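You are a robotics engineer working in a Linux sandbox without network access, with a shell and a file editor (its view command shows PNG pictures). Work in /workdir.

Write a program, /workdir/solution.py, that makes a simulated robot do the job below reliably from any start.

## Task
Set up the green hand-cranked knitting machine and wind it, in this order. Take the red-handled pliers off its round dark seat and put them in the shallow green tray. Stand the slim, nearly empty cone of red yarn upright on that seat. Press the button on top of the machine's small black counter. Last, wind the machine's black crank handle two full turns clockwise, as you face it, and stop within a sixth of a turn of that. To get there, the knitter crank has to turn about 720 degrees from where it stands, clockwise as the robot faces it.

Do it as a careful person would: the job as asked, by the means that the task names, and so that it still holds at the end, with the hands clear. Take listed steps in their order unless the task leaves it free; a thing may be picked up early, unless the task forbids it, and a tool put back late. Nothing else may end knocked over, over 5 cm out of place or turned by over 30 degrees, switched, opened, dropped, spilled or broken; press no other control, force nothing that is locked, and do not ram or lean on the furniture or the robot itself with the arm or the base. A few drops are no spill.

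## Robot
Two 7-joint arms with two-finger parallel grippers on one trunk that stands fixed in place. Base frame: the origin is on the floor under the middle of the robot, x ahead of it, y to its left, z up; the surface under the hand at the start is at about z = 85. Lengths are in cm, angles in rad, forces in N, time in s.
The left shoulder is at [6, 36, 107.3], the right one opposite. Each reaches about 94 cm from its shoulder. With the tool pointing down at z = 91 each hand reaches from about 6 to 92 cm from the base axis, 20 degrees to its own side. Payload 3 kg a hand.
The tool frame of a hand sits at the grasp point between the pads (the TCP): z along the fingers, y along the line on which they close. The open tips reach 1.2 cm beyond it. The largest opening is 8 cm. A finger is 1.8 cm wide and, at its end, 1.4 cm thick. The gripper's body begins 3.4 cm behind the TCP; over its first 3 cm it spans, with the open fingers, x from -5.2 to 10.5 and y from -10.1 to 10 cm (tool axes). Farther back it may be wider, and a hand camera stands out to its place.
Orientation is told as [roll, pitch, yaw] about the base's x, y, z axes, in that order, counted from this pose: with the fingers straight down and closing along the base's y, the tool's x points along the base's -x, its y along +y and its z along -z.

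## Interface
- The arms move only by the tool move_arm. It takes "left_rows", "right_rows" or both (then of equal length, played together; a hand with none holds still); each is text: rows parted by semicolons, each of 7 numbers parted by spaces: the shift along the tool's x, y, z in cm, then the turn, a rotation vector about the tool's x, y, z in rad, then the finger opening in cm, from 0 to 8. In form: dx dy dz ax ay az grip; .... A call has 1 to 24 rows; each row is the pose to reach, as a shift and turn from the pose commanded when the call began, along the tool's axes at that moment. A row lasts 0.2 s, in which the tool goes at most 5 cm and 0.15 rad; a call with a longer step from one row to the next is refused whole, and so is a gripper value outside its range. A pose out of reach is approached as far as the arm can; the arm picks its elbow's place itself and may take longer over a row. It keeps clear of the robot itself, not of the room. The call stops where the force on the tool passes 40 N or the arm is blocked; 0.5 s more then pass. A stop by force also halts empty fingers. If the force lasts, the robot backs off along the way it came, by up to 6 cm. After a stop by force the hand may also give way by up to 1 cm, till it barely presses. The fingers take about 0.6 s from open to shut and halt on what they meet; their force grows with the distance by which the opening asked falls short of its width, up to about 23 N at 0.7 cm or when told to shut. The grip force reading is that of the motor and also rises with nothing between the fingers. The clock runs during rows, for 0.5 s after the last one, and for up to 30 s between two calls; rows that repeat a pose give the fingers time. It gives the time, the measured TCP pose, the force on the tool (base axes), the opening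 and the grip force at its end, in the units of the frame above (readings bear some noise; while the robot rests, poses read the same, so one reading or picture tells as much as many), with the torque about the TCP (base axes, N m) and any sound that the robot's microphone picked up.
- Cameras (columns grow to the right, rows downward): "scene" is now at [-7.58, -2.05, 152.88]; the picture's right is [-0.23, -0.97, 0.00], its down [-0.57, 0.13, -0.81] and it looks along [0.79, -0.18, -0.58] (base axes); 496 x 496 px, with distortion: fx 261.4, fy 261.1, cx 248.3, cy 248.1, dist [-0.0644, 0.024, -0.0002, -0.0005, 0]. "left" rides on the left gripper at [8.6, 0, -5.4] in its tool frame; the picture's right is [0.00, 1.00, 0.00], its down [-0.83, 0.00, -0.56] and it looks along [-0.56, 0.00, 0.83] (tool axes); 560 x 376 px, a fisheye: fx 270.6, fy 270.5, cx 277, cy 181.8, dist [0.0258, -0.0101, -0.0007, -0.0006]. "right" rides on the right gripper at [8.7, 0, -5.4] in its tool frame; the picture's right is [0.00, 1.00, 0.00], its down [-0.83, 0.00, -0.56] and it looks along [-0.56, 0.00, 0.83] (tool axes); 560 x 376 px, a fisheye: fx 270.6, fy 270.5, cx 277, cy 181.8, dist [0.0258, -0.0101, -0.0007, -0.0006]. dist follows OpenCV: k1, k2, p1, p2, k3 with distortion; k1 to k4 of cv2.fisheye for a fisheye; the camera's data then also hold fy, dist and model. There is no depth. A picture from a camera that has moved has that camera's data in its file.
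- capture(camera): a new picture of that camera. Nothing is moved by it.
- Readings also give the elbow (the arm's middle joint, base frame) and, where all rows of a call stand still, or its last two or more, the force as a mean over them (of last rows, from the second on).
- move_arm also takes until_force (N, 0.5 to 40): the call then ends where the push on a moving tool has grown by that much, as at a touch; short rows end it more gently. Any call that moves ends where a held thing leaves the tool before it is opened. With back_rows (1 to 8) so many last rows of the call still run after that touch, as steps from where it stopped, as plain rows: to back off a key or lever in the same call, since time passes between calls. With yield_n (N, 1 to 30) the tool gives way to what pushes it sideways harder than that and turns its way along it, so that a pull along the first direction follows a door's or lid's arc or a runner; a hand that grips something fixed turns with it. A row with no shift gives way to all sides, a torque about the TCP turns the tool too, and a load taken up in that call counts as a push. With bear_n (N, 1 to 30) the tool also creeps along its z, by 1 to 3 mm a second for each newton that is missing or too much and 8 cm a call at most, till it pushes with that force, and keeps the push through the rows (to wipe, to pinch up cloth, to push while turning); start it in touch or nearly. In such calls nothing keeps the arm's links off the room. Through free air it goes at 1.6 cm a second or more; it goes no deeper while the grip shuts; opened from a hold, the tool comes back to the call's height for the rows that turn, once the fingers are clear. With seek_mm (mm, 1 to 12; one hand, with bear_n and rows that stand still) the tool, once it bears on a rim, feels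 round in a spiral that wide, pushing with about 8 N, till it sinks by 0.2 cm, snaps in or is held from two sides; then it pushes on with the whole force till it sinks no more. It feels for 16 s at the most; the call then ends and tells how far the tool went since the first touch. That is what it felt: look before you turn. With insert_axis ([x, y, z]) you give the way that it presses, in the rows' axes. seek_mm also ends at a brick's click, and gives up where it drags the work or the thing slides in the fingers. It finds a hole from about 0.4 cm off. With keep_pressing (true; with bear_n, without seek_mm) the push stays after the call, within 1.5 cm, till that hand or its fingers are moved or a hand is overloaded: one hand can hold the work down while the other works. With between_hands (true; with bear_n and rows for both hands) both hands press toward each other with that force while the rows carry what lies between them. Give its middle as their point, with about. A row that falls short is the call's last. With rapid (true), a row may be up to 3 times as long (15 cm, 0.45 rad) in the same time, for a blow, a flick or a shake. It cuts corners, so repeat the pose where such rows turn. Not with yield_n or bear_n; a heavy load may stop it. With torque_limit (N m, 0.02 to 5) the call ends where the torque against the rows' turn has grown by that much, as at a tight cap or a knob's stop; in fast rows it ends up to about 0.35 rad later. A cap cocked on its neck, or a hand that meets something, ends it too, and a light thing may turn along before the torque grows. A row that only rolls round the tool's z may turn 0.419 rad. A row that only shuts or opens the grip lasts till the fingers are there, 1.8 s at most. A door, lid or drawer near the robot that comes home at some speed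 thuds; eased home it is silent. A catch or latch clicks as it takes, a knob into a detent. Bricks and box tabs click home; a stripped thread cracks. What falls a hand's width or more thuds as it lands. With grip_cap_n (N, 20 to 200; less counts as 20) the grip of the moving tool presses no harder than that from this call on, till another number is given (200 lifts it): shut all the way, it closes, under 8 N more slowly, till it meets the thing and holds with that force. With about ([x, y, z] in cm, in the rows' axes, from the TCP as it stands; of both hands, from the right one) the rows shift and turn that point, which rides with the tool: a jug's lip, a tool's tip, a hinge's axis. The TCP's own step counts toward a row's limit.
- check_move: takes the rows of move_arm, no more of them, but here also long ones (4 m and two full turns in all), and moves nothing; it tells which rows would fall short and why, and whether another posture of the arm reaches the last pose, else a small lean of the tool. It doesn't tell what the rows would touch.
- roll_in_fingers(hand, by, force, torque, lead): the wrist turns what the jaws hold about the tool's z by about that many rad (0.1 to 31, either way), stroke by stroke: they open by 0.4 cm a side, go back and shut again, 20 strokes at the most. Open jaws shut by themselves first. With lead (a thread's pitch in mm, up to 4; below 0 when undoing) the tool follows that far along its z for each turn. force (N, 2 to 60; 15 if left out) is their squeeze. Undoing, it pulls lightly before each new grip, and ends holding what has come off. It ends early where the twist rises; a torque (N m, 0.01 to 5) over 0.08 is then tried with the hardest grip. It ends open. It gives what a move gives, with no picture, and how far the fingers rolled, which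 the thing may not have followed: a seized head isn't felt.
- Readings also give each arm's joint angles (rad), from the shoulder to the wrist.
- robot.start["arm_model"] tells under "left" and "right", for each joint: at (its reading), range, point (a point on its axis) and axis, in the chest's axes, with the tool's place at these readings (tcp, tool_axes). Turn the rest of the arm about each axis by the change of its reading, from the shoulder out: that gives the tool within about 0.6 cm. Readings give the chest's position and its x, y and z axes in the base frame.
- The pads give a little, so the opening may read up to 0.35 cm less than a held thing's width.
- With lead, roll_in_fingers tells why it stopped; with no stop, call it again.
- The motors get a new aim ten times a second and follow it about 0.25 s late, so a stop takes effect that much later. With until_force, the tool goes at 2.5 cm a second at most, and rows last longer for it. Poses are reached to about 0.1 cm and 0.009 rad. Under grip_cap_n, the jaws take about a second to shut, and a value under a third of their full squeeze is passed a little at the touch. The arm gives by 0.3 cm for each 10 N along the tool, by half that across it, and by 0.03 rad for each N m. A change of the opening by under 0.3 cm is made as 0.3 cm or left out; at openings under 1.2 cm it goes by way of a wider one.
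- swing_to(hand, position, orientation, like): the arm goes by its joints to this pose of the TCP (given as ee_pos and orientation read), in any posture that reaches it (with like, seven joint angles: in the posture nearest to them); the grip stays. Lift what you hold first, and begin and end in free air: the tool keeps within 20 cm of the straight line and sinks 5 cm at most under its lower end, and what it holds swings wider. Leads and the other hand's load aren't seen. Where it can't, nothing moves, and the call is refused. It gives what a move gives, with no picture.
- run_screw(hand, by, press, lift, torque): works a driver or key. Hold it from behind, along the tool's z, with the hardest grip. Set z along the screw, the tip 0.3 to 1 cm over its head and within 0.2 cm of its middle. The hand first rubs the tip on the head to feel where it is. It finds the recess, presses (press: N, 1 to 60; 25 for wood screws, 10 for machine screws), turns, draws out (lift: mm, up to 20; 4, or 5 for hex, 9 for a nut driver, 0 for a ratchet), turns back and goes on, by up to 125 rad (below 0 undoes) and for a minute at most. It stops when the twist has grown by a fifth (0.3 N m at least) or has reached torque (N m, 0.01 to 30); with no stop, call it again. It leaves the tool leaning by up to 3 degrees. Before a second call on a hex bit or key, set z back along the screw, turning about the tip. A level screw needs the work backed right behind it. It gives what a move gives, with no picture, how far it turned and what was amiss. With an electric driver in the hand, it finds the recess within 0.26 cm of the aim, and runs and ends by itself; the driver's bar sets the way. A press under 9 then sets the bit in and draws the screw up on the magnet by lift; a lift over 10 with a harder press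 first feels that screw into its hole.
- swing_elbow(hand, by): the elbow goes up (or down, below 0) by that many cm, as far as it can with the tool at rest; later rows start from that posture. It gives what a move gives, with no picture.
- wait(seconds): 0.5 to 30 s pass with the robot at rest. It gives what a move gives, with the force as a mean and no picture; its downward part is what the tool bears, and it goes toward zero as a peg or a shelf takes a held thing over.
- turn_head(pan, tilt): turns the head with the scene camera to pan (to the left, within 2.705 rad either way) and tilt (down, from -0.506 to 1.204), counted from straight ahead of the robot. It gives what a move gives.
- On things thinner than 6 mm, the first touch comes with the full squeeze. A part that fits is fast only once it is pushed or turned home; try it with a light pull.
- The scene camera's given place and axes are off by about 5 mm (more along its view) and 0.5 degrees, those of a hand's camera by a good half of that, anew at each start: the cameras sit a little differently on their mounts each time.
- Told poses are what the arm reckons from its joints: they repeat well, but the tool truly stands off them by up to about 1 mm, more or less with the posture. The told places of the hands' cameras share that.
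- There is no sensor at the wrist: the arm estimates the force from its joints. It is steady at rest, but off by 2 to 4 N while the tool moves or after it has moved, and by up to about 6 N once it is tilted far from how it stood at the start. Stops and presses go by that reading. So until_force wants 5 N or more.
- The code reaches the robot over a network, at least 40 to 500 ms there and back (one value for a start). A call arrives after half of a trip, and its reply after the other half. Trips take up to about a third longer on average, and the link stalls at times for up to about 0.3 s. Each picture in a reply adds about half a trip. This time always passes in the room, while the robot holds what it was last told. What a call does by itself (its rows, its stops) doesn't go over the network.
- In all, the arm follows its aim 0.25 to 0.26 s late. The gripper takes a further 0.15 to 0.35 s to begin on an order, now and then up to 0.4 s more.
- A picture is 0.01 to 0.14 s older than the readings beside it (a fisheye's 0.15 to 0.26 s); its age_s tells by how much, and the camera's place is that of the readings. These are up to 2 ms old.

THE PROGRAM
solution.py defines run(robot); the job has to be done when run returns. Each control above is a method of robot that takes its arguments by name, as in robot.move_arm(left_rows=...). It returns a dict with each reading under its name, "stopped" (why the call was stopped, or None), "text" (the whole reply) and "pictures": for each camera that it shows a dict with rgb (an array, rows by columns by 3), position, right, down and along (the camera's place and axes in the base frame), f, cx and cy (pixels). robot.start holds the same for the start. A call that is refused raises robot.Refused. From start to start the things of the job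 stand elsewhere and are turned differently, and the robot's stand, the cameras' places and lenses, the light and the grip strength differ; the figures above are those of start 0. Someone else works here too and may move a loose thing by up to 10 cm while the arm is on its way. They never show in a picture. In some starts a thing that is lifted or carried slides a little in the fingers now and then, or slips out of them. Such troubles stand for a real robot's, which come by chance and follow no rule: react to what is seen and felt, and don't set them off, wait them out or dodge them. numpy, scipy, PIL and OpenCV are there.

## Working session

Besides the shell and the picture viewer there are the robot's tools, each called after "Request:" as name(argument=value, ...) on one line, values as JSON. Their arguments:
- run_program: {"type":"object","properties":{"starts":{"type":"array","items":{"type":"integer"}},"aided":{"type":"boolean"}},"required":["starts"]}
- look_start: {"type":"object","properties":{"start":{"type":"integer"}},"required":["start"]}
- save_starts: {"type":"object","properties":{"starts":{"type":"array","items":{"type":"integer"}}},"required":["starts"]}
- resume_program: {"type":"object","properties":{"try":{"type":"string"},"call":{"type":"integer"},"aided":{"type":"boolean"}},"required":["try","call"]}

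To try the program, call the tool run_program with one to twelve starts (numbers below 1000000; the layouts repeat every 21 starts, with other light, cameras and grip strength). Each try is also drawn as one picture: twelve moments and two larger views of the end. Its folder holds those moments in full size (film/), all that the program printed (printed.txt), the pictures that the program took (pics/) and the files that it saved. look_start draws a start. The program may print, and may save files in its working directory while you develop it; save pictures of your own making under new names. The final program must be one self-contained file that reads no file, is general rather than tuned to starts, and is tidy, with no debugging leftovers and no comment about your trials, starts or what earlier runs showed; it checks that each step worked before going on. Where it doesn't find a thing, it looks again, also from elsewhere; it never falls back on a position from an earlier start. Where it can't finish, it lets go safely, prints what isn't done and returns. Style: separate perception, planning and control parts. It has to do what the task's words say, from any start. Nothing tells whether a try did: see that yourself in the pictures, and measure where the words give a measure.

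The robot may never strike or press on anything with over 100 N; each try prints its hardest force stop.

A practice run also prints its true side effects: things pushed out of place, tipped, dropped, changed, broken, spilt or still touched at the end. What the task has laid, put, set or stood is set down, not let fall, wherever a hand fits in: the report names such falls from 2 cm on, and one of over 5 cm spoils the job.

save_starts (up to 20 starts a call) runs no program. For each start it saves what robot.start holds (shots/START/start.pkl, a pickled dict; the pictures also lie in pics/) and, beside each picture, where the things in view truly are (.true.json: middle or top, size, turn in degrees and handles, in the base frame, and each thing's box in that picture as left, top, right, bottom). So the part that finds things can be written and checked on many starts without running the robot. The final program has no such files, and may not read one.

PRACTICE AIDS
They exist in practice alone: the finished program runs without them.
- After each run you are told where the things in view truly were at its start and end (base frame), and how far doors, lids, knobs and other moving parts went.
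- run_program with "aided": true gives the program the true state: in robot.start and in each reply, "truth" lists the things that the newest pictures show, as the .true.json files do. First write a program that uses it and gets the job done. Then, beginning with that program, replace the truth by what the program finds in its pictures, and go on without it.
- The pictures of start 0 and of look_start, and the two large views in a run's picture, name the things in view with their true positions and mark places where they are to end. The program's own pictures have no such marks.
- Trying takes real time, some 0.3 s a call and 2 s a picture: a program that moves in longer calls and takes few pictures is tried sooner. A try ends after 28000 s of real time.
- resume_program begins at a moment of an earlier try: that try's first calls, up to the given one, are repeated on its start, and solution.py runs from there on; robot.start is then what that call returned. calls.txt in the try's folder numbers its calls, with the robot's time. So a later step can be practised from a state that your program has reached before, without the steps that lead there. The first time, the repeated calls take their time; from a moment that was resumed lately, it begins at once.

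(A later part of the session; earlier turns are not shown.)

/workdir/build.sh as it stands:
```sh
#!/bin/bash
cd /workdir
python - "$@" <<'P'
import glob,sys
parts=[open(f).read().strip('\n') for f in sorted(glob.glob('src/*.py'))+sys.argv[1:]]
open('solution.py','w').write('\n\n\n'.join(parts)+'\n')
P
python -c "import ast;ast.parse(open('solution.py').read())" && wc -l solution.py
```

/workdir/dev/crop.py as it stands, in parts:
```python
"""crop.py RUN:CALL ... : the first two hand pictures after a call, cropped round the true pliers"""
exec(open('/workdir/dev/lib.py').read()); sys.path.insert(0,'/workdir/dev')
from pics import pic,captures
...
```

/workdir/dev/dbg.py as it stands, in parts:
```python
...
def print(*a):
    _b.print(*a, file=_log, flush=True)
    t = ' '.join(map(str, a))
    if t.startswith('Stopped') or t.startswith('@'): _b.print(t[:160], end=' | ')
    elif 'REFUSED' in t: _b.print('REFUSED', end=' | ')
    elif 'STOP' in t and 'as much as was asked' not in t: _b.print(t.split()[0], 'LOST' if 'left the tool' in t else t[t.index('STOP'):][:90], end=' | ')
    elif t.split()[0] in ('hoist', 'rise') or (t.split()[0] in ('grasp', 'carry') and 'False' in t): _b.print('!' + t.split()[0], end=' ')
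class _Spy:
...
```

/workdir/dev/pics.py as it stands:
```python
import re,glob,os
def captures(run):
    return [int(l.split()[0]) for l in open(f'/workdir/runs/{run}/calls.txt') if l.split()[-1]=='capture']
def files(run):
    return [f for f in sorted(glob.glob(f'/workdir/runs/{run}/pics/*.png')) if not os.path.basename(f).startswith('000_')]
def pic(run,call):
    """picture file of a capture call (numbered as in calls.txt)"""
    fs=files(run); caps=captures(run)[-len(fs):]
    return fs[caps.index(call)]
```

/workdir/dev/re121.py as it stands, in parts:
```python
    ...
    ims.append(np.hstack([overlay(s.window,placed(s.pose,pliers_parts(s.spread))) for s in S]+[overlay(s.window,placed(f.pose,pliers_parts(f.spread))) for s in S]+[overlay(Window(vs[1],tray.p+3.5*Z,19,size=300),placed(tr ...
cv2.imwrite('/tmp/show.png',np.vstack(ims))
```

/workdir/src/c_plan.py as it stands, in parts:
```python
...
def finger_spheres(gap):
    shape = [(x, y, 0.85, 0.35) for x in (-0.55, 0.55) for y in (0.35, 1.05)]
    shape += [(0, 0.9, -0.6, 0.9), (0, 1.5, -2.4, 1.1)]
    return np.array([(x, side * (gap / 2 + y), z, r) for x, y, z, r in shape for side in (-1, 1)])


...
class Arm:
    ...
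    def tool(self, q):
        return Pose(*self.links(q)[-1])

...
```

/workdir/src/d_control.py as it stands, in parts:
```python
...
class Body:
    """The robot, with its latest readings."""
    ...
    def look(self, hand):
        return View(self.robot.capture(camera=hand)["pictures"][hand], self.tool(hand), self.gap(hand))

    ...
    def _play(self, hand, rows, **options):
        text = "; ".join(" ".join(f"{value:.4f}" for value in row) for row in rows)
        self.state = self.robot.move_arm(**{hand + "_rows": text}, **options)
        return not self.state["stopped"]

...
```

Request:
run_program(starts=[128,129,130,131,132,133,134,135,136,137,138])

```text
start 128: the program ran to its end; ended at 292 s after 141 calls; force stops 0; side effects: none; picture: runs/041_start128/film.png
truly, at the start (base frame, cm): pliers middle [84.8, 24.2, 87.9], turned 117.0 degrees; passed sample tray top [49.2, 65.3, 85.4], turned -10.0 degrees; nearly empty cone middle [60.4, 23.7, 93.7], turned -39.0 degrees; knitter supply seat top [86.0, 25.0, 87.1], turned -90.0 degrees; knitter zero button middle [74.0, 11.5, 91.6], slid to -0.0 (shut 0.0, open 0.4); knitter crank middle [67.8, -2.0, 99.0], turned to 0.0 degrees (shut 0.0, open 360.0); knitter cam ring middle [87.0, -2.2, 110.3], turned to 0.0 degrees (shut 0.0, open 360.0); wax ring middle [44.0, 22.8, 85.8], turned 90.0 degrees; passed sample tray middle [49.2, 65.3, 86.7], turned -10.0 degrees
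truly, at the end (base frame, cm): pliers middle [48.1, 65.5, 86.2], turned -163.0 degrees; passed sample tray top [49.2, 65.3, 85.4], turned -10.0 degrees; nearly empty cone middle [85.7, 24.7, 95.8], turned -24.0 degrees; knitter supply seat top [86.0, 25.0, 87.1], turned -90.0 degrees; knitter zero button middle [74.0, 11.5, 91.6], slid to -0.0 (shut 0.0, open 0.4); knitter crank middle [67.8, -2.0, 99.0], turned to 720.0 degrees (shut 0.0, open 360.0)
truly, parts that move: knitter zero button slides from 0 (shut) to 4 (open) mm: -0 at the start, -0 to 4 on the way, -0 at the end; knitter crank turns from 0 (shut) to 360 (open) degrees: 0 at the start, 0 to 720 on the way, 720 at the end; knitter cam ring turns from 0 (shut) to 360 (open) degrees: 0 at the start, 0 to 0 on the way, 0 at the end; guides drawer slides from 0 (shut) to 360 (open) mm: 0 at the start, 0 to 0 on the way, 0 at the end; hand winder crank turns from 0 (shut) to 360 (open) degrees: 0 at the start, 0 to 0 on the way, 0 at the end; hand winder platter turns from 0 (shut) to 360 (open) degrees: 0 at the start, 0 to 0 on the way, 0 at the end

start 129: the program ran to its end; ended at 206 s after 50 calls; force stops 0; side effects: none; picture: runs/041_start129/film.png
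truly, at the start (base frame, cm): pliers middle [96.8, 25.1, 87.9], turned 90.0 degrees; passed sample tray top [73.0, 48.8, 85.4], turned -179.0 degrees; nearly empty cone middle [63.8, 3.4, 93.7], turned 28.0 degrees; knitter supply seat top [96.0, 25.0, 87.1], turned -90.0 degrees; knitter zero button middle [84.0, 11.5, 91.6], slid to -0.0 (shut 0.0, open 0.4); knitter crank middle [77.8, -2.0, 99.0], turned to 0.0 degrees (shut 0.0, open 360.0); wax ring middle [54.0, 3.5, 85.8], turned 90.0 degrees; passed sample tray middle [73.0, 48.8, 86.7], turned -179.0 degrees
truly, at the end (base frame, cm): pliers middle [98.5, 25.8, 87.9], turned 97.0 degrees; passed sample tray top [73.0, 48.8, 85.4], turned -179.0 degrees; nearly empty cone middle [63.8, 3.4, 93.7], turned 28.0 degrees; knitter supply seat top [96.0, 25.0, 87.1], turned -90.0 degrees; knitter zero button middle [84.0, 11.5, 91.6], slid to -0.0 (shut 0.0, open 0.4); knitter crank middle [77.8, -2.0, 99.0], turned to 0.0 degrees (shut 0.0, open 360.0)
truly, parts that move: knitter zero button slides from 0 (shut) to 4 (open) mm: -0 at the start, -0 to -0 on the way, -0 at the end; knitter crank turns from 0 (shut) to 360 (open) degrees: 0 at the start, 0 to 0 on the way, 0 at the end; guides drawer slides from 0 (shut) to 360 (open) mm: 0 at the start, 0 to 0 on the way, 0 at the end; knitter cam ring turns from 0 (shut) to 360 (open) degrees: 0 at the start, 0 to 0 on the way, 0 at the end; hand winder crank turns from 0 (shut) to 360 (open) degrees: 0 at the start, 0 to 0 on the way, 0 at the end; hand winder platter turns from 0 (shut) to 360 (open) degrees: 0 at the start, 0 to 0 on the way, 0 at the end
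Stopped: the pliers could not be put in place. Not done: put the pliers in the tray; stand the cone on the seat; press the counter's button; wind the crank two turns; check that everything is still in place.

start 130: the program ran to its end; ended at 235 s after 132 calls; force stops 0; side effects: none; picture: runs/041_start130/film.png
truly, at the start (base frame, cm): pliers middle [77.7, -13.9, 87.9], turned 76.0 degrees; passed sample tray top [34.5, -7.5, 85.4], turned 52.0 degrees; nearly empty cone middle [34.4, -47.6, 93.7], turned 149.0 degrees; knitter supply seat top [76.0, -15.0, 87.1], turned -90.0 degrees; knitter zero button middle [64.0, -28.5, 91.6], slid to -0.0 (shut 0.0, open 0.4); knitter crank middle [57.8, -42.0, 99.0], turned to 0.0 degrees (shut 0.0, open 360.0); knitter cam ring middle [77.0, -42.1, 110.3], turned to 0.0 degrees (shut 0.0, open 360.0); wax ring middle [34.0, -36.3, 85.8], turned 90.0 degrees; passed sample tray middle [34.5, -7.5, 86.7], turned 52.0 degrees
truly, at the end (base frame, cm): pliers middle [34.8, -6.8, 86.2], turned 78.0 degrees; passed sample tray top [34.5, -7.5, 85.4], turned 52.0 degrees; nearly empty cone middle [76.4, -15.7, 95.8], turned -151.0 degrees; knitter supply seat top [76.0, -15.0, 87.1], turned -90.0 degrees; knitter zero button middle [64.0, -28.5, 91.6], slid to -0.0 (shut 0.0, open 0.4); knitter crank middle [57.8, -42.0, 99.0], turned to 719.9 degrees (shut 0.0, open 360.0); hand winder platter middle [63.0, 35.5, 98.7], turned to 0.0 degrees (shut 0.0, open 360.0); wax ring middle [34.0, -36.3, 85.8], turned 90.0 degrees; hand winder crank middle [51.7, 35.5, 90.2], turned to 0.0 degrees (shut 0.0, open 360.0)
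truly, parts that move: knitter zero button slides from 0 (shut) to 4 (open) mm: -0 at the start, -0 to 4 on the way, -0 at the end; knitter crank turns from 0 (shut) to 360 (open) degrees: 0 at the start, 0 to 719.9 on the way, 719.9 at the end; knitter cam ring turns from 0 (shut) to 360 (open) degrees: 0 at the start, 0 to 0 on the way, 0 at the end; hand winder platter turns from 0 (shut) to 360 (open) degrees: 0 at the start, 0 to 0 on the way, 0 at the end; hand winder crank turns from 0 (shut) to 360 (open) degrees: 0 at the start, 0 to 0 on the way, 0 at the end; guides drawer slides from 0 (shut) to 360 (open) mm: 0 at the start, 0 to 0 on the way, 0 at the end

start 131: the program ran to its end; ended at 223 s after 123 calls; force stops 0; side effects: none; picture: runs/041_start131/film.png
truly, at the start (base frame, cm): pliers middle [81.7, -5.3, 87.9], turned -127.0 degrees; passed sample tray top [43.6, 32.7, 85.4], turned 122.0 degrees; nearly empty cone middle [60.4, -5.2, 93.7], turned 12.0 degrees; knitter supply seat top [81.0, -5.0, 87.1], turned -90.0 degrees; knitter zero button middle [69.0, -18.5, 91.6], slid to -0.0 (shut 0.0, open 0.4); knitter crank middle [62.8, -32.0, 99.0], turned to 0.0 degrees (shut 0.0, open 360.0); knitter cam ring middle [82.0, -32.2, 110.3], turned to 0.0 degrees (shut 0.0, open 360.0); hand winder platter middle [68.0, 45.5, 98.7], turned to 0.0 degrees (shut 0.0, open 360.0); hand winder crank middle [56.7, 45.5, 90.2], turned to 0.0 degrees (shut 0.0, open 360.0); passed sample tray middle [43.6, 32.7, 86.7], turned 122.0 degrees
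truly, at the end (base frame, cm): pliers middle [44.1, 31.7, 86.2], turned -32.0 degrees; passed sample tray top [43.6, 32.7, 85.4], turned 122.0 degrees; nearly empty cone middle [81.7, -4.9, 95.8], turned 42.0 degrees; knitter supply seat top [81.0, -5.0, 87.1], turned -90.0 degrees; knitter zero button middle [69.0, -18.5, 91.6], slid to -0.0 (shut 0.0, open 0.4); knitter crank middle [62.8, -32.2, 99.0], turned to 717.4 degrees (shut 0.0, open 360.0); hand winder crank middle [56.7, 45.5, 90.2], turned to 0.0 degrees (shut 0.0, open 360.0)
truly, parts that move: knitter zero button slides from 0 (shut) to 4 (open) mm: -0 at the start, -0 to 4 on the way, -0 at the end; knitter crank turns from 0 (shut) to 360 (open) degrees: 0 at the start, 0 to 717.4 on the way, 717.4 at the end; knitter cam ring turns from 0 (shut) to 360 (open) degrees: 0 at the start, 0 to 0 on the way, 0 at the end; hand winder platter turns from 0 (shut) to 360 (open) degrees: 0 at the start, 0 to 0 on the way, 0 at the end; hand winder crank turns from 0 (shut) to 360 (open) degrees: 0 at the start, 0 to 0 on the way, 0 at the end; guides drawer slides from 0 (shut) to 360 (open) mm: 0 at the start, 0 to 0 on the way, 0 at the end

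start 132: the program ran to its end; ended at 198 s after 114 calls; force stops 0; side effects: none; picture: runs/041_start132/film.png
truly, at the start (base frame, cm): pliers middle [79.7, -1.1, 87.9], turned 105.0 degrees; passed sample tray top [46.3, 16.1, 85.4], turned 88.0 degrees; nearly empty cone middle [60.8, -6.8, 93.7], turned 94.0 degrees; knitter supply seat top [81.0, 0.0, 87.1], turned -90.0 degrees; knitter zero button middle [69.0, -13.5, 91.6], slid to -0.0 (shut 0.0, open 0.4); knitter crank middle [62.8, -27.0, 99.0], turned to 0.0 degrees (shut 0.0, open 360.0); knitter cam ring middle [82.0, -27.2, 110.3], turned to 0.0 degrees (shut 0.0, open 360.0); passed sample tray middle [46.3, 16.1, 86.7], turned 88.0 degrees; hand winder platter middle [68.0, 50.5, 98.7], turned to 0.0 degrees (shut 0.0, open 360.0); wax ring middle [39.0, -24.8, 85.8], turned 90.0 degrees; hand winder crank middle [56.7, 50.5, 90.2], turned to 0.0 degrees (shut 0.0, open 360.0)
truly, at the end (base frame, cm): pliers middle [47.7, 16.3, 86.2], turned 61.0 degrees; passed sample tray top [46.3, 16.1, 85.4], turned 88.0 degrees; nearly empty cone middle [81.2, -0.1, 95.8], turned 110.0 degrees; knitter supply seat top [81.0, 0.0, 87.1], turned -90.0 degrees; knitter zero button middle [69.0, -13.5, 91.6], slid to -0.0 (shut 0.0, open 0.4); knitter crank middle [62.8, -27.0, 99.0], turned to 719.5 degrees (shut 0.0, open 360.0); hand winder crank middle [56.7, 50.5, 90.2], turned to 0.0 degrees (shut 0.0, open 360.0); hand winder platter middle [68.0, 50.5, 98.7], turned to 0.0 degrees (shut 0.0, open 360.0)
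truly, parts that move: knitter zero button slides from 0 (shut) to 4 (open) mm: -0 at the start, -0 to 4 on the way, -0 at the end; knitter crank turns from 0 (shut) to 360 (open) degrees: 0 at the start, 0 to 719.5 on the way, 719.5 at the end; knitter cam ring turns from 0 (shut) to 360 (open) degrees: 0 at the start, 0 to 0 on the way, 0 at the end; hand winder platter turns from 0 (shut) to 360 (open) degrees: 0 at the start, 0 to 0 on the way, 0 at the end; hand winder crank turns from 0 (shut) to 360 (open) degrees: 0 at the start, 0 to 0 on the way, 0 at the end; guides drawer slides from 0 (shut) to 360 (open) mm: 0 at the start, 0 to 0 on the way, 0 at the end

start 133: the program ran to its end; ended at 216 s after 123 calls; force stops 0; side effects: none; picture: runs/041_start133/film.png
truly, at the start (base frame, cm): pliers middle [80.8, -20.7, 87.9], turned -93.0 degrees; passed sample tray top [45.4, 1.8, 85.4], turned 103.0 degrees; nearly empty cone middle [56.2, -32.5, 93.7], turned -92.0 degrees; knitter supply seat top [81.0, -20.0, 87.1], turned -90.0 degrees; knitter zero button middle [69.0, -33.5, 91.6], slid to -0.0 (shut 0.0, open 0.4); knitter crank middle [62.8, -47.0, 99.0], turned to 0.0 degrees (shut 0.0, open 360.0); wax ring middle [39.0, -33.7, 85.8], turned 90.0 degrees; passed sample tray middle [45.4, 1.8, 86.7], turned 103.0 degrees
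truly, at the end (base frame, cm): pliers middle [45.3, 1.6, 86.2], turned -50.0 degrees; passed sample tray top [45.4, 1.8, 85.4], turned 103.0 degrees; nearly empty cone middle [81.3, -20.2, 95.8], turned -63.0 degrees; knitter supply seat top [81.0, -20.0, 87.1], turned -90.0 degrees; knitter zero button middle [69.0, -33.5, 91.6], slid to -0.0 (shut 0.0, open 0.4); knitter crank middle [62.8, -47.0, 99.0], turned to 719.2 degrees (shut 0.0, open 360.0); yarn cone middle [44.0, 72.0, 93.7], turned -99.0 degrees
truly, parts that move: knitter zero button slides from 0 (shut) to 4 (open) mm: -0 at the start, -0 to 4 on the way, -0 at the end; knitter crank turns from 0 (shut) to 360 (open) degrees: 0 at the start, 0 to 719.2 on the way, 719.2 at the end; hand winder platter turns from 0 (shut) to 360 (open) degrees: 0 at the start, 0 to 0 on the way, 0 at the end; hand winder crank turns from 0 (shut) to 360 (open) degrees: 0 at the start, 0 to 0 on the way, 0 at the end; knitter cam ring turns from 0 (shut) to 360 (open) degrees: 0 at the start, 0 to 0 on the way, 0 at the end; guides drawer slides from 0 (shut) to 360 (open) mm: 0 at the start, 0 to 0 on the way, 0 at the end

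start 134: the program ran to its end; ended at 227 s after 122 calls; force stops 0; side effects: none; picture: runs/041_start134/film.png
truly, at the start (base frame, cm): pliers middle [78.7, -20.3, 87.9], turned -79.0 degrees; passed sample tray top [43.7, 0.2, 85.4], turned -52.0 degrees; nearly empty cone middle [50.3, -23.1, 93.7], turned -64.0 degrees; knitter supply seat top [81.0, -20.0, 87.1], turned -90.0 degrees; knitter zero button middle [69.0, -33.5, 91.6], slid to -0.0 (shut 0.0, open 0.4); knitter crank middle [62.8, -47.0, 99.0], turned to 0.0 degrees (shut 0.0, open 360.0); wax ring middle [39.0, -32.8, 85.8], turned 90.0 degrees; passed sample tray middle [43.7, 0.2, 86.7], turned -52.0 degrees
truly, at the end (base frame, cm): pliers middle [42.5, -1.2, 86.2], turned -79.0 degrees; passed sample tray top [43.7, 0.2, 85.4], turned -52.0 degrees; nearly empty cone middle [81.3, -20.3, 95.8], turned -49.0 degrees; knitter supply seat top [81.0, -20.0, 87.1], turned -90.0 degrees; knitter zero button middle [69.0, -33.5, 91.6], slid to -0.0 (shut 0.0, open 0.4); knitter crank middle [62.8, -47.0, 99.0], turned to 719.5 degrees (shut 0.0, open 360.0); yarn cone middle [44.0, 72.0, 93.7], turned -99.0 degrees
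truly, parts that move: knitter zero button slides from 0 (shut) to 4 (open) mm: -0 at the start, -0 to 4 on the way, -0 at the end; knitter crank turns from 0 (shut) to 360 (open) degrees: 0 at the start, 0 to 719.5 on the way, 719.5 at the end; hand winder platter turns from 0 (shut) to 360 (open) degrees: 0 at the start, 0 to 0 on the way, 0 at the end; hand winder crank turns from 0 (shut) to 360 (open) degrees: 0 at the start, 0 to 0 on the way, 0 at the end; guides drawer slides from 0 (shut) to 360 (open) mm: 0 at the start, 0 to 0 on the way, 0 at the end; knitter cam ring turns from 0 (shut) to 360 (open) degrees: 0 at the start, 0 to 0 on the way, 0 at the end

start 135: the program ran to its end; ended at 217 s after 118 calls; force stops 0; side effects: none; picture: runs/041_start135/film.png
truly, at the start (base frame, cm): pliers middle [78.1, 5.1, 87.9], turned -109.0 degrees; passed sample tray top [35.9, 31.2, 85.4], turned 49.0 degrees; nearly empty cone middle [38.1, 4.9, 93.7], turned 20.0 degrees; knitter supply seat top [76.0, 5.0, 87.1], turned -90.0 degrees; knitter zero button middle [64.0, -8.5, 91.6], slid to -0.0 (shut 0.0, open 0.4); knitter crank middle [57.8, -22.0, 99.0], turned to 0.0 degrees (shut 0.0, open 360.0); knitter cam ring middle [77.0, -22.2, 110.3], turned to 0.0 degrees (shut 0.0, open 360.0); wax ring middle [46.3, -12.0, 85.8], turned 90.0 degrees; passed sample tray middle [35.9, 31.2, 86.7], turned 49.0 degrees; hand winder platter middle [63.0, 55.5, 98.7], turned to 0.0 degrees (shut 0.0, open 360.0)
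truly, at the end (base frame, cm): pliers middle [35.6, 30.7, 86.2], turned -104.0 degrees; passed sample tray top [36.0, 31.2, 85.4], turned 49.0 degrees; nearly empty cone middle [75.7, 4.8, 95.8], turned 50.0 degrees; knitter supply seat top [76.0, 5.0, 87.1], turned -90.0 degrees; knitter zero button middle [64.0, -8.5, 91.6], slid to -0.0 (shut 0.0, open 0.4); knitter crank middle [57.8, -21.9, 99.0], turned to 720.9 degrees (shut 0.0, open 360.0); hand winder platter middle [63.0, 55.5, 98.7], turned to 0.0 degrees (shut 0.0, open 360.0); hand winder crank middle [51.7, 55.5, 90.2], turned to 0.0 degrees (shut 0.0, open 360.0)
truly, parts that move: knitter zero button slides from 0 (shut) to 4 (open) mm: -0 at the start, -0 to 4 on the way, -0 at the end; knitter crank turns from 0 (shut) to 360 (open) degrees: 0 at the start, 0 to 720.9 on the way, 720.9 at the end; knitter cam ring turns from 0 (shut) to 360 (open) degrees: 0 at the start, 0 to 0 on the way, 0 at the end; hand winder platter turns from 0 (shut) to 360 (open) degrees: 0 at the start, 0 to 0 on the way, 0 at the end; hand winder crank turns from 0 (shut) to 360 (open) degrees: 0 at the start, 0 to 0 on the way, 0 at the end; guides drawer slides from 0 (shut) to 360 (open) mm: 0 at the start, 0 to 0 on the way, 0 at the end

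start 136: the program ran to its end; ended at 190 s after 115 calls; force stops 0; side effects: none; picture: runs/041_start136/film.png
truly, at the start (base frame, cm): pliers middle [81.8, 5.1, 87.9], turned 90.0 degrees; passed sample tray top [40.5, 21.8, 85.4], turned -104.0 degrees; nearly empty cone middle [49.0, -10.8, 93.7], turned -28.0 degrees; knitter supply seat top [81.0, 5.0, 87.1], turned -90.0 degrees; knitter zero button middle [69.0, -8.5, 91.6], slid to -0.0 (shut 0.0, open 0.4); knitter crank middle [62.8, -22.0, 99.0], turned to 0.0 degrees (shut 0.0, open 360.0); knitter cam ring middle [82.0, -22.2, 110.3], turned to 0.0 degrees (shut 0.0, open 360.0); hand winder platter middle [68.0, 55.5, 98.7], turned to 0.0 degrees (shut 0.0, open 360.0); passed sample tray middle [40.5, 21.8, 86.7], turned -104.0 degrees
truly, at the end (base frame, cm): pliers middle [41.2, 21.2, 86.2], turned 74.0 degrees; passed sample tray top [40.3, 21.9, 85.4], turned -105.0 degrees; nearly empty cone middle [81.0, 4.8, 95.8], turned 16.0 degrees; knitter supply seat top [81.0, 5.0, 87.1], turned -90.0 degrees; knitter zero button middle [69.0, -8.5, 91.6], slid to -0.0 (shut 0.0, open 0.4); knitter crank middle [62.8, -21.9, 99.0], turned to 720.8 degrees (shut 0.0, open 360.0); hand winder crank middle [56.7, 55.5, 90.2], turned to 0.0 degrees (shut 0.0, open 360.0); hand winder platter middle [68.0, 55.5, 98.7], turned to 0.0 degrees (shut 0.0, open 360.0)
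truly, parts that move: knitter zero button slides from 0 (shut) to 4 (open) mm: -0 at the start, -0 to 4 on the way, -0 at the end; knitter crank turns from 0 (shut) to 360 (open) degrees: 0 at the start, 0 to 720.8 on the way, 720.8 at the end; knitter cam ring turns from 0 (shut) to 360 (open) degrees: 0 at the start, 0 to 0 on the way, 0 at the end; hand winder platter turns from 0 (shut) to 360 (open) degrees: 0 at the start, 0 to 0 on the way, 0 at the end; hand winder crank turns from 0 (shut) to 360 (open) degrees: 0 at the start, 0 to 0 on the way, 0 at the end; guides drawer slides from 0 (shut) to 360 (open) mm: 0 at the start, 0 to 0 on the way, 0 at the end

start 137: the program ran to its end; ended at 225 s after 114 calls; force stops 0; side effects: none; picture: runs/041_start137/film.png
truly, at the start (base frame, cm): pliers middle [86.8, 25.1, 87.9], turned 90.0 degrees; passed sample tray top [43.5, 45.3, 85.4], turned 1.0 degrees; nearly empty cone middle [60.4, 31.7, 93.7], turned 175.0 degrees; knitter supply seat top [86.0, 25.0, 87.1], turned -90.0 degrees; knitter zero button middle [74.0, 11.5, 91.6], slid to -0.0 (shut 0.0, open 0.4); knitter crank middle [67.8, -2.0, 99.0], turned to 0.0 degrees (shut 0.0, open 360.0); wax ring middle [40.5, 8.0, 85.8], turned 90.0 degrees; passed sample tray middle [43.5, 45.3, 86.7], turned 1.0 degrees; knitter cam ring middle [87.0, -2.2, 110.3], turned to 0.0 degrees (shut 0.0, open 360.0); hand winder platter middle [73.0, 75.5, 98.7], turned to 0.0 degrees (shut 0.0, open 360.0)
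truly, at the end (base frame, cm): pliers middle [44.4, 45.7, 86.2], turned 28.0 degrees; passed sample tray top [43.5, 45.4, 85.4], turned 1.0 degrees; nearly empty cone middle [86.4, 25.5, 95.8], turned 176.0 degrees; knitter supply seat top [86.0, 25.0, 87.1], turned -90.0 degrees; knitter zero button middle [74.0, 11.5, 91.6], slid to -0.0 (shut 0.0, open 0.4); knitter crank middle [67.8, -2.0, 99.0], turned to 719.8 degrees (shut 0.0, open 360.0); passed sample tray middle [43.5, 45.4, 86.7], turned 1.0 degrees
truly, parts that move: knitter zero button slides from 0 (shut) to 4 (open) mm: -0 at the start, -0 to 4 on the way, -0 at the end; knitter crank turns from 0 (shut) to 360 (open) degrees: 0 at the start, 0 to 719.8 on the way, 719.8 at the end; knitter cam ring turns from 0 (shut) to 360 (open) degrees: 0 at the start, 0 to 0 on the way, 0 at the end; hand winder platter turns from 0 (shut) to 360 (open) degrees: 0 at the start, 0 to 0 on the way, 0 at the end; hand winder crank turns from 0 (shut) to 360 (open) degrees: 0 at the start, 0 to 0 on the way, 0 at the end; guides drawer slides from 0 (shut) to 360 (open) mm: 0 at the start, 0 to 0 on the way, 0 at the end

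start 138: the program ran to its end; ended at 214 s after 124 calls; force stops 0; side effects: none; picture: runs/041_start138/film.png
truly, at the start (base frame, cm): pliers middle [80.7, -0.1, 87.9], turned 165.0 degrees; passed sample tray top [41.0, 35.4, 85.4], turned 41.0 degrees; nearly empty cone middle [57.3, -8.8, 93.7], turned 146.0 degrees; knitter supply seat top [81.0, 0.0, 87.1], turned -90.0 degrees; knitter zero button middle [69.0, -13.5, 91.6], slid to -0.0 (shut 0.0, open 0.4); knitter crank middle [62.8, -27.0, 99.0], turned to 0.0 degrees (shut 0.0, open 360.0); knitter cam ring middle [82.0, -27.1, 110.3], turned to 0.0 degrees (shut 0.0, open 360.0); wax ring middle [39.0, -1.3, 85.8], turned 90.0 degrees; hand winder platter middle [68.0, 50.5, 98.7], turned to 0.0 degrees (shut 0.0, open 360.0); passed sample tray middle [41.0, 35.4, 86.7], turned 41.0 degrees
truly, at the end (base frame, cm): pliers middle [40.1, 34.4, 86.2], turned -112.0 degrees; passed sample tray top [41.0, 35.4, 85.4], turned 41.0 degrees; nearly empty cone middle [81.1, 0.2, 95.8], turned 146.0 degrees; knitter supply seat top [81.0, 0.0, 87.1], turned -90.0 degrees; knitter zero button middle [69.0, -13.5, 91.6], slid to -0.0 (shut 0.0, open 0.4); knitter crank middle [62.8, -26.8, 99.0], turned to 721.9 degrees (shut 0.0, open 360.0); hand winder crank middle [56.7, 50.5, 90.2], turned to 0.0 degrees (shut 0.0, open 360.0); hand winder platter middle [68.0, 50.5, 98.7], turned to 0.0 degrees (shut 0.0, open 360.0); passed sample tray middle [41.0, 35.4, 86.7], turned 41.0 degrees
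truly, parts that move: knitter zero button slides from 0 (shut) to 4 (open) mm: -0 at the start, -0 to 4 on the way, -0 at the end; knitter crank turns from 0 (shut) to 360 (open) degrees: 0 at the start, 0 to 721.9 on the way, 721.9 at the end; knitter cam ring turns from 0 (shut) to 360 (open) degrees: 0 at the start, 0 to 0 on the way, 0 at the end; hand winder platter turns from 0 (shut) to 360 (open) degrees: 0 at the start, 0 to 0 on the way, 0 at the end; hand winder crank turns from 0 (shut) to 360 (open) degrees: 0 at the start, 0 to 0 on the way, 0 at the end; guides drawer slides from 0 (shut) to 360 (open) mm: 0 at the start, 0 to 0 on the way, 0 at the end
```

```bash
cd /workdir && cat runs/041_start129/calls.txt | tr '\n' ';'; ls runs/041_start129/pics/*.png | xargs -n1 basename | tr '\n' ' '; python - <<'P'
import sys; sys.path.insert(0,'/workdir/dev')
from pics import *
import cv2, numpy as np
r='041_start129'; ims=[]
for c in captures(r):
    im=cv2.resize(cv2.imread(pic(r,c)),(420,282)); cv2.putText(im,str(c),(5,25),0,.8,(0,255,255),2); ims.append(im)
ims=ims[:12]
while len(ims)%4: ims.append(ims[0]*0)
cv2.imwrite('/tmp/show.png',np.vstack([np.hstack(ims[i:i+4]) for i in range(0,len(ims),4)]))
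P
```

```text
1 1.4 s swing_to;2 3.1 s swing_to;3 4.8 s swing_to;4 7.0 s swing_to;5 8.3 s turn_head;6 8.4 s capture;7 11.8 s swing_to;8 11.9 s capture;9 14.7 s swing_to;10 14.9 s capture;11 18.6 s swing_to;12 21.4 s swing_to;13 21.5 s capture;14 33.9 s swing_to;15 37.7 s swing_to;16 38.6 s move_arm;17 38.7 s capture;18 40.3 s move_arm;19 40.5 s capture;20 43.7 s move_arm;21 48.5 s move_arm;22 50.0 s move_arm;23 51.8 s move_arm;24 53.5 s move_arm;25 53.6 s capture;26 69.7 s swing_to;27 73.6 s swing_to;28 73.8 s capture;29 87.2 s swing_to;30 87.3 s capture;31 100.2 s swing_to;32 100.4 s capture;33 113.1 s swing_to;34 113.2 s capture;35 126.3 s swing_to;36 126.4 s capture;37 139.0 s swing_to;38 139.1 s capture;39 151.7 s swing_to;40 151.8 s capture;41 163.8 s swing_to;42 164.0 s capture;43 175.6 s swing_to;44 175.7 s capture;45 187.4 s swing_to;46 187.6 s capture;47 199.7 s swing_to;48 199.8 s capture;49 203.5 s swing_to;50 206.3 s swing_to;000_left.png 000_right.png 000_scene.png 007_scene.png 009_left.png 012_left.png 016_left.png 021_left.png 024_left.png 031_left.png 036_left.png 039_left.png 042_left.png 045_left.png 048_left.png 051_left.png 054_left.png 057_left.png 060_left.png 063_left.png 066_left.png 
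```

View /tmp/show.png

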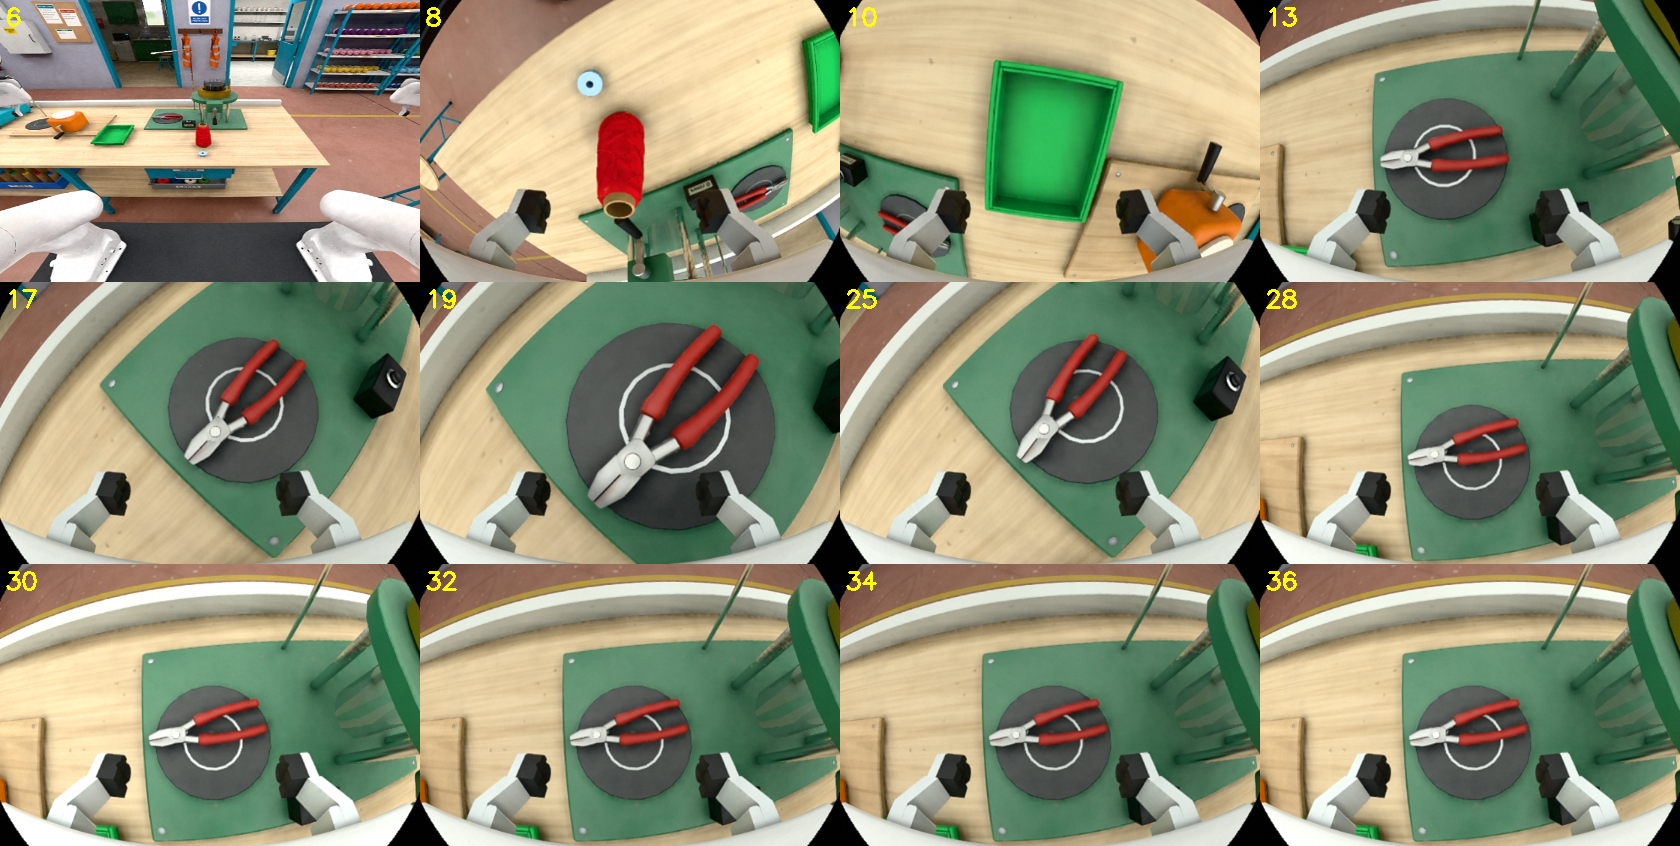

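```bash
cd /workdir && cat dev/res.py dev/x.py; cat > dev/y.py <<'P'
def run(robot):
    b = Body(_Spy(robot)); s = robot.start
    print('@', s['left_ee_pos'], s['left_orientation'], s['left_wrist_force'], s['left_joint angles']); print('@', s['stopped'], b.tool('left')(finger_spheres(8)[:, :3])[:, 2].min()); print(s['text'])
    b.look('left')
    for g in (6, 4.5, 3.5, 2.8, 2.2, 1.5, 0):
        b._play('left', [(0, 0, 0, 0, 0, 0, o) for o in np.linspace(b.opening['left'], g, 5)]); b.opening['left'] = g; b.look('left')
P
./build.sh dev/dbg.py dev/y.py; sed -n 1,150p src/c_plan.py
```

```text
# ---- development only: go on from the middle of a try ----
def resumed(robot):
    spy = _Spy(robot); spy.start = dict(robot.wait(seconds=0.5)); spy.start.setdefault('arm_model', {'left': {'range': [[-2.86234, 2.86234], [-1.72788, 1.72788], [-2.86234, 2.86234], [0.10472, 3.03687], [-2.86234, 2.86234], [-0.57596, 3.12414], [-3.64774, 2.07694]], 'point': [[6.0, 36.0, 0.0], [6.0, 36.0, 0.0], [-1.22, 38.16, 30.69], [6.0, 34.68, 32.63], [41.51, 17.94, 33.58], [41.51, 17.94, 33.58], [49.5, 14.25, 22.88]], 'axis': [[0.0, 0.0, -1.0], [0.2866, 0.958, 0.0], [0.2286, -0.0684, -0.9711], [0.4254, 0.9043, 0.0365], [-0.8919, 0.4121, 0.1862], [0.4195, 0.9078, 0.0002], [0.0001, -0.0002, 1.0]]}, 'right': {'range': [[-2.86234, 2.86234], [-1.72788, 1.72788], [-2.86234, 2.86234], [0.10472, 3.03687], [-2.86234, 2.86234], [-0.57596, 3.12414], [-3.64774, 2.07694]], 'point': [[6.0, -36.0, 0.0], [6.0, -36.0, 0.0], [-6.34, -37.01, 29.07], [1.25, -36.81, 32.3], [40.38, -35.47, 35.34], [40.38, -35.47, 35.34], [49.17, -35.13, 24.63]], 'axis': [[0.0, 0.0, 1.0], [-0.0819, 0.9966, 0.0], [-0.3905, -0.0321, 0.92], [-0.0357, 0.9992, 0.0197], [0.9903, 0.038, -0.1339], [-0.0383, 0.9993, 0.0001], [-0.0004, 0.0001, -1.0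]]}}); spy.start.setdefault('chest position', [0, 0, 107.32])
    job = Job(spy); scene = job.scene
    for hand in HANDS:
        if job.body.tool(hand).p[2] < 112: job.body.reach(hand, job.body.tool(hand).moved(15 * Z))
    job.prepare()
    return job


def run(robot):
    job = resumed(robot); scene, body = job.scene, job.body
    h = job.handle
    def handle(cargo, hand, posture, grip, way=None):
        print('@go', hand[0], 'shift' if way else 'carry', f'x{grip.hold.p[0]:.1f} sag{grip.sag}', _ps(scene.pliers), _TRUE['pliers'])
        return h(cargo, hand, posture, grip, way)
    job.handle = handle
    job.bring(PLIERS)
    print('@end', _TRUE['pliers'], _TRUE.get('passed sample tray'))
2207 solution.py
# =============================================================================
# Planning: arm kinematics, clearances, and the moves of each step
# =============================================================================

@dataclass
class Scene:
    """What is known of the bench."""
    machine: Pose = None
    tray: Pose = None
    cone: Pose = None
    pliers: Pose = None
    spread: float = 0.0  # of the pliers' handles
    crank: float = 0.0
    snags: tuple = ()    # spheres where the fingers have met something unforeseen


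UPPER_ARM, FOREARM, WRIST = np.array([(8.25, 0, 31.6), (-8.25, 0, 38.4), (-8.8, 0, 20.7)])
PARKED = np.array([-0.55, -0.7, 0.0, 2.2, 0.0, 1.64, 0.0])
JOINT_COST = np.array([1.0, 1.0, 0.8, 0.7, 0.6, 0.5, 0.25])
WORK_SPACE = np.array([(6.0, -92.0, 60.0), (130.0, 92.0, 175.0)])  # that the hands do not leave
CAMERA_PLACE = np.array([8.6, 0.0, -5.4])
FINGER_REACH, OPEN = 1.2, 8.0

# Spheres that cover the arm, by link and in its axes, and the gripper, in the tool's axes.
LINK_SPHERES = {
    2: np.vstack([beads((0, 0, 10), (0, 0, 22), 2, 7.0), beads((8.25, -5, 31.6), (8.25, 5, 31.6), 2, 7.0)]),
    3: beads((-8.25, 0, 9), (-8.25, 0, 21), 3, 6.8),
    4: np.vstack([beads((0, y, -11), (0, y, 0), 3, 5.0) for y in (-7.5, 7.5)] + [(0, 0, 0, 6.0)]),
}
HAND_SPHERES = np.vstack(
    [beads((x, -9.2, -4.3), (x, 9.2, -4.3), 9, 0.9) for x in (-1.2, 1.2)]
    + [beads((0, -8, z), (0, 8, z), 6, 2.4) for z in (-6.0, -9.5)]
    + [beads((0, -6.5, -12.3), (0, 6.5, -12.3), 2, 2.6), beads((0, 0, -13), (0, 0, -25), 4, 5.0),
       beads((-4.8, -1.1, -4.9), (-4.8, 1.1, -4.9), 3, 0.6), (-4.0, 0, -6.8, 1.8),
       (9.0, 0, -6.4, 2.1), (5.5, 0, -8.0, 1.6)])


def finger_spheres(gap):
    shape = [(x, y, 0.85, 0.35) for x in (-0.55, 0.55) for y in (0.35, 1.05)]
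    shape += [(0, 0.9, -0.6, 0.9), (0, 1.5, -2.4, 1.1)]
    return np.array([(x, side * (gap / 2 + y), z, r) for x, y, z, r in shape for side in (-1, 1)])


def carried(spheres, places, axes):
    """Spheres given in a moving frame, at each of its places and axes."""
    centres = places[..., None, :] + spheres[:, :3] @ np.swapaxes(axes, -1, -2)
    return np.concatenate([centres, np.broadcast_to(spheres[:, 3:], centres.shape[:-1] + (1,))], -1)


def along(path, spheres):
    return carried(spheres, np.array([pose.p for pose in path]), np.array([pose.R for pose in path]))


def gap_between(these, those):
    return (cdist(these[:, :3], those[:, :3]) - these[:, 3:] - those[:, 3]).min()


def line(start, end, step=2.5, turn_step=0.11):
    """Evenly spaced poses after start, up to end."""
    twist = rotvec(start.R.T @ end.R)
    count = int(max(1, np.ceil(start.distance(end) / step), np.ceil(np.linalg.norm(twist) / turn_step)))
    return [Pose(start.p + t * (end.p - start.p), start.R @ rotation(t * twist))
            for t in np.arange(1, count + 1) / count]


class Arm:
    """Kinematics of one arm; joint angles may come as arrays of postures."""

    def __init__(self, hand, model, chest):
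        self.hand, self.sign = hand, np.sign(model["axis"][0][2])
        self.shoulder = np.array(chest) + model["point"][0]
        self.low, self.high = np.array(model["range"]).T

    def links(self, q):
        """Place and axes of each link; the last is the tool."""
        place, axes, links = np.broadcast_to(self.shoulder, q.shape[:-1] + (3,)), np.eye(3), []
        for joint, offset in enumerate((None, None, None, UPPER_ARM, FOREARM, None, WRIST)):
            if offset is not None:
                place = place + axes @ offset
            axes = axes @ (turn(1, q[..., joint]) if joint % 2 else turn(2, self.sign * q[..., joint]))
            links.append((place, axes))
        return links

    def tool(self, q):
        return Pose(*self.links(q)[-1])

    def spheres(self, q, extra=None):
        """Spheres that cover the arm, and those given in the tool's axes."""
        links = self.links(q)
        parts = [carried(spheres, *links[i]) for i, spheres in LINK_SPHERES.items()]
        return np.concatenate(parts + ([] if extra is None else [carried(extra, *links[-1])]), -2)

    def slack(self, q):
        """How far the nearest joint is from its limit, or the elbow from being stretched."""
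        return np.minimum(np.minimum(q - self.low, self.high - q).min(-1), q[..., 3] - 0.5)

    def postures(self, pose, spacing=0.06):
        """All postures that reach a pose, one set for each of a row of angles of the last joint."""
        q7 = np.arange(self.low[6], self.high[6], spacing)
        hand = pose.R @ turn(2, -self.sign * q7)
        reach = pose.p - hand @ WRIST - self.shoulder
        upper, fore = np.linalg.norm(UPPER_ARM), np.linalg.norm(FOREARM)
        bend = ((reach ** 2).sum(1) - upper ** 2 - fore ** 2) / (2 * upper * fore)
        q4 = np.arccos(UPPER_ARM @ FOREARM / upper / fore) + np.arccos(np.clip(bend, -1, 1))
        in_fore, in_hand = turn(1, -q4) @ UPPER_ARM + FOREARM, np.einsum("nji,nj->ni", hand, reach)
        pitch = in_fore[:, 2] / np.hypot(in_hand[:, 0], in_hand[:, 2])
        found = []
        for wrist, flip in itertools.product((1, -1), repeat=2):
            q6 = wrist * np.arccos(np.clip(pitch, -1, 1)) - np.arctan2(in_hand[:, 0], in_hand[:, 2])
            roll = bearing(in_fore.T) - bearing(np.einsum("nij,nj->in", turn(1, q6), in_hand))
            m = hand @ turn(1, -q6) @ turn(2, -roll) @ turn(1, -q4)
            q = np.column_stack([self.sign * np.arctan2(flip * m[:, 1, 2], flip * m[:, 0, 2]),
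                                 flip * np.arccos(np.clip(m[:, 2, 2], -1, 1)),
                                 self.sign * np.arctan2(flip * m[:, 2, 1], -flip * m[:, 2, 0]),
                                 q4, self.sign * roll, q6, q7])
            middle = (self.low + self.high) / 2
            q = wrap(q - middle) + middle
            found.append(q[(np.abs(bend) < 1) & (np.abs(pitch) < 1) & (self.slack(q) > 0.1)])
        return np.vstack(found)

    def follow(self, q, path):
        """The postures through which the arm goes along a path, and for which starts it keeps up."""
        trail, good = [q], np.ones(len(q), bool)
        for pose in path:
            for _ in range(3):
                links = self.links(q)
                place, axes = links[-1]
                hinges = [m[..., 1] if i % 2 else self.sign * m[..., 2] for i, (_, m) in enumerate(links)]
                hinges, levers = np.stack(hinges, -1), np.stack([place - p for p, _ in links], -1)
                jacobian = np.concatenate([np.cross(hinges, levers, axis=1) / 100, hinges], 1)
                error = np.hstack([(pose.p - place) / 100, np.cross(axes, pose.R[None], axis=1).sum(-1) / 2])
                square = jacobian @ np.swapaxes(jacobian, 1, 2) + 1e-5 * np.eye(6)
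                q = q + (np.swapaxes(jacobian, 1, 2) @ np.linalg.solve(square, error[..., None]))[..., 0]
            good &= (np.abs(error).max(1) < 0.003) & (self.slack(q) > 0.08) & (np.abs(q - trail[-1]).max(1) < 0.4)
            trail.append(q)
            if not good.any():
                break
        return np.array(trail), good


def aimed(heading, tilt, camera_over):
    """Tool axes tilted from straight down toward a heading, the fingers closing level."""
    return turn(2, heading) @ turn(1, -tilt) @ FINGERS_DOWN @ turn(2, np.pi * camera_over)


def resting(axes, point, level, gap=OPEN):
    """The tool pose whose open fingertips stand about a point, just above a surface."""
    tips = carried(finger_spheres(gap), np.zeros(3), axes)
    x, y, _ = point - 0.7 * axes[:, 2]
    return Pose((x, y, level + 0.2 - (tips[:, 2] - tips[:, 3]).min()), axes)
```

Request:
resume_program(try="041_start129", call=20, aided=true)

```text
start 129: the program ran to its end; ended at 59 s after 15 calls; force stops 0; side effects: pliers is still touched; picture: runs/042_start129/film.png
truly, at the start (base frame, cm): pliers middle [96.8, 25.1, 87.9], turned 90.0 degrees; passed sample tray top [73.0, 48.8, 85.4], turned -179.0 degrees; nearly empty cone middle [63.8, 3.4, 93.7], turned 28.0 degrees; knitter supply seat top [96.0, 25.0, 87.1], turned -90.0 degrees; knitter zero button middle [84.0, 11.5, 91.6], slid to -0.0 (shut 0.0, open 0.4); knitter crank middle [77.8, -2.0, 99.0], turned to 0.0 degrees (shut 0.0, open 360.0); wax ring middle [54.0, 3.5, 85.8], turned 90.0 degrees; passed sample tray middle [73.0, 48.8, 86.7], turned -179.0 degrees
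truly, at the end (base frame, cm): pliers middle [98.1, 25.3, 87.9], turned 91.0 degrees; nearly empty cone middle [63.8, 3.4, 93.7], turned 28.0 degrees; knitter supply seat top [96.0, 25.0, 87.1], turned -90.0 degrees; knitter zero button middle [84.0, 11.5, 91.6], slid to -0.0 (shut 0.0, open 0.4); knitter crank middle [77.8, -2.0, 99.0], turned to 0.0 degrees (shut 0.0, open 360.0); passed sample tray middle [73.0, 48.8, 86.7], turned -179.0 degrees; knitter cam ring middle [97.0, -2.1, 110.3], turned to 0.0 degrees (shut 0.0, open 360.0); guides drawer middle [64.2, 10.0, 70.7], slid to 0.0 (shut 0.0, open 36.0)
truly, parts that move: knitter zero button slides from 0 (shut) to 4 (open) mm: -0 at the start, -0 to -0 on the way, -0 at the end; knitter crank turns from 0 (shut) to 360 (open) degrees: 0 at the start, 0 to 0 on the way, 0 at the end; guides drawer slides from 0 (shut) to 360 (open) mm: 0 at the start, 0 to 0 on the way, 0 at the end; knitter cam ring turns from 0 (shut) to 360 (open) degrees: 0 at the start, 0 to 0 on the way, 0 at the end; hand winder crank turns from 0 (shut) to 360 (open) degrees: 0 at the start, 0 to 0 on the way, 0 at the end; hand winder platter turns from 0 (shut) to 360 (open) degrees: 0 at the start, 0 to 0 on the way, 0 at the end
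@ [95.8, 30.45, 89.17] [-0.145, 0.817, 2.236] [-1.3, 0.1, 1.6] [-0.009, 1.299, 0.049, 0.66, 0.794, 0.672, 1.778] | @ stopped in row 11 (left hand): the force on the tool changed by as much as was asked; the commanded pose now lies on the row's line, as far along as the tool  | #8 LOST |
```

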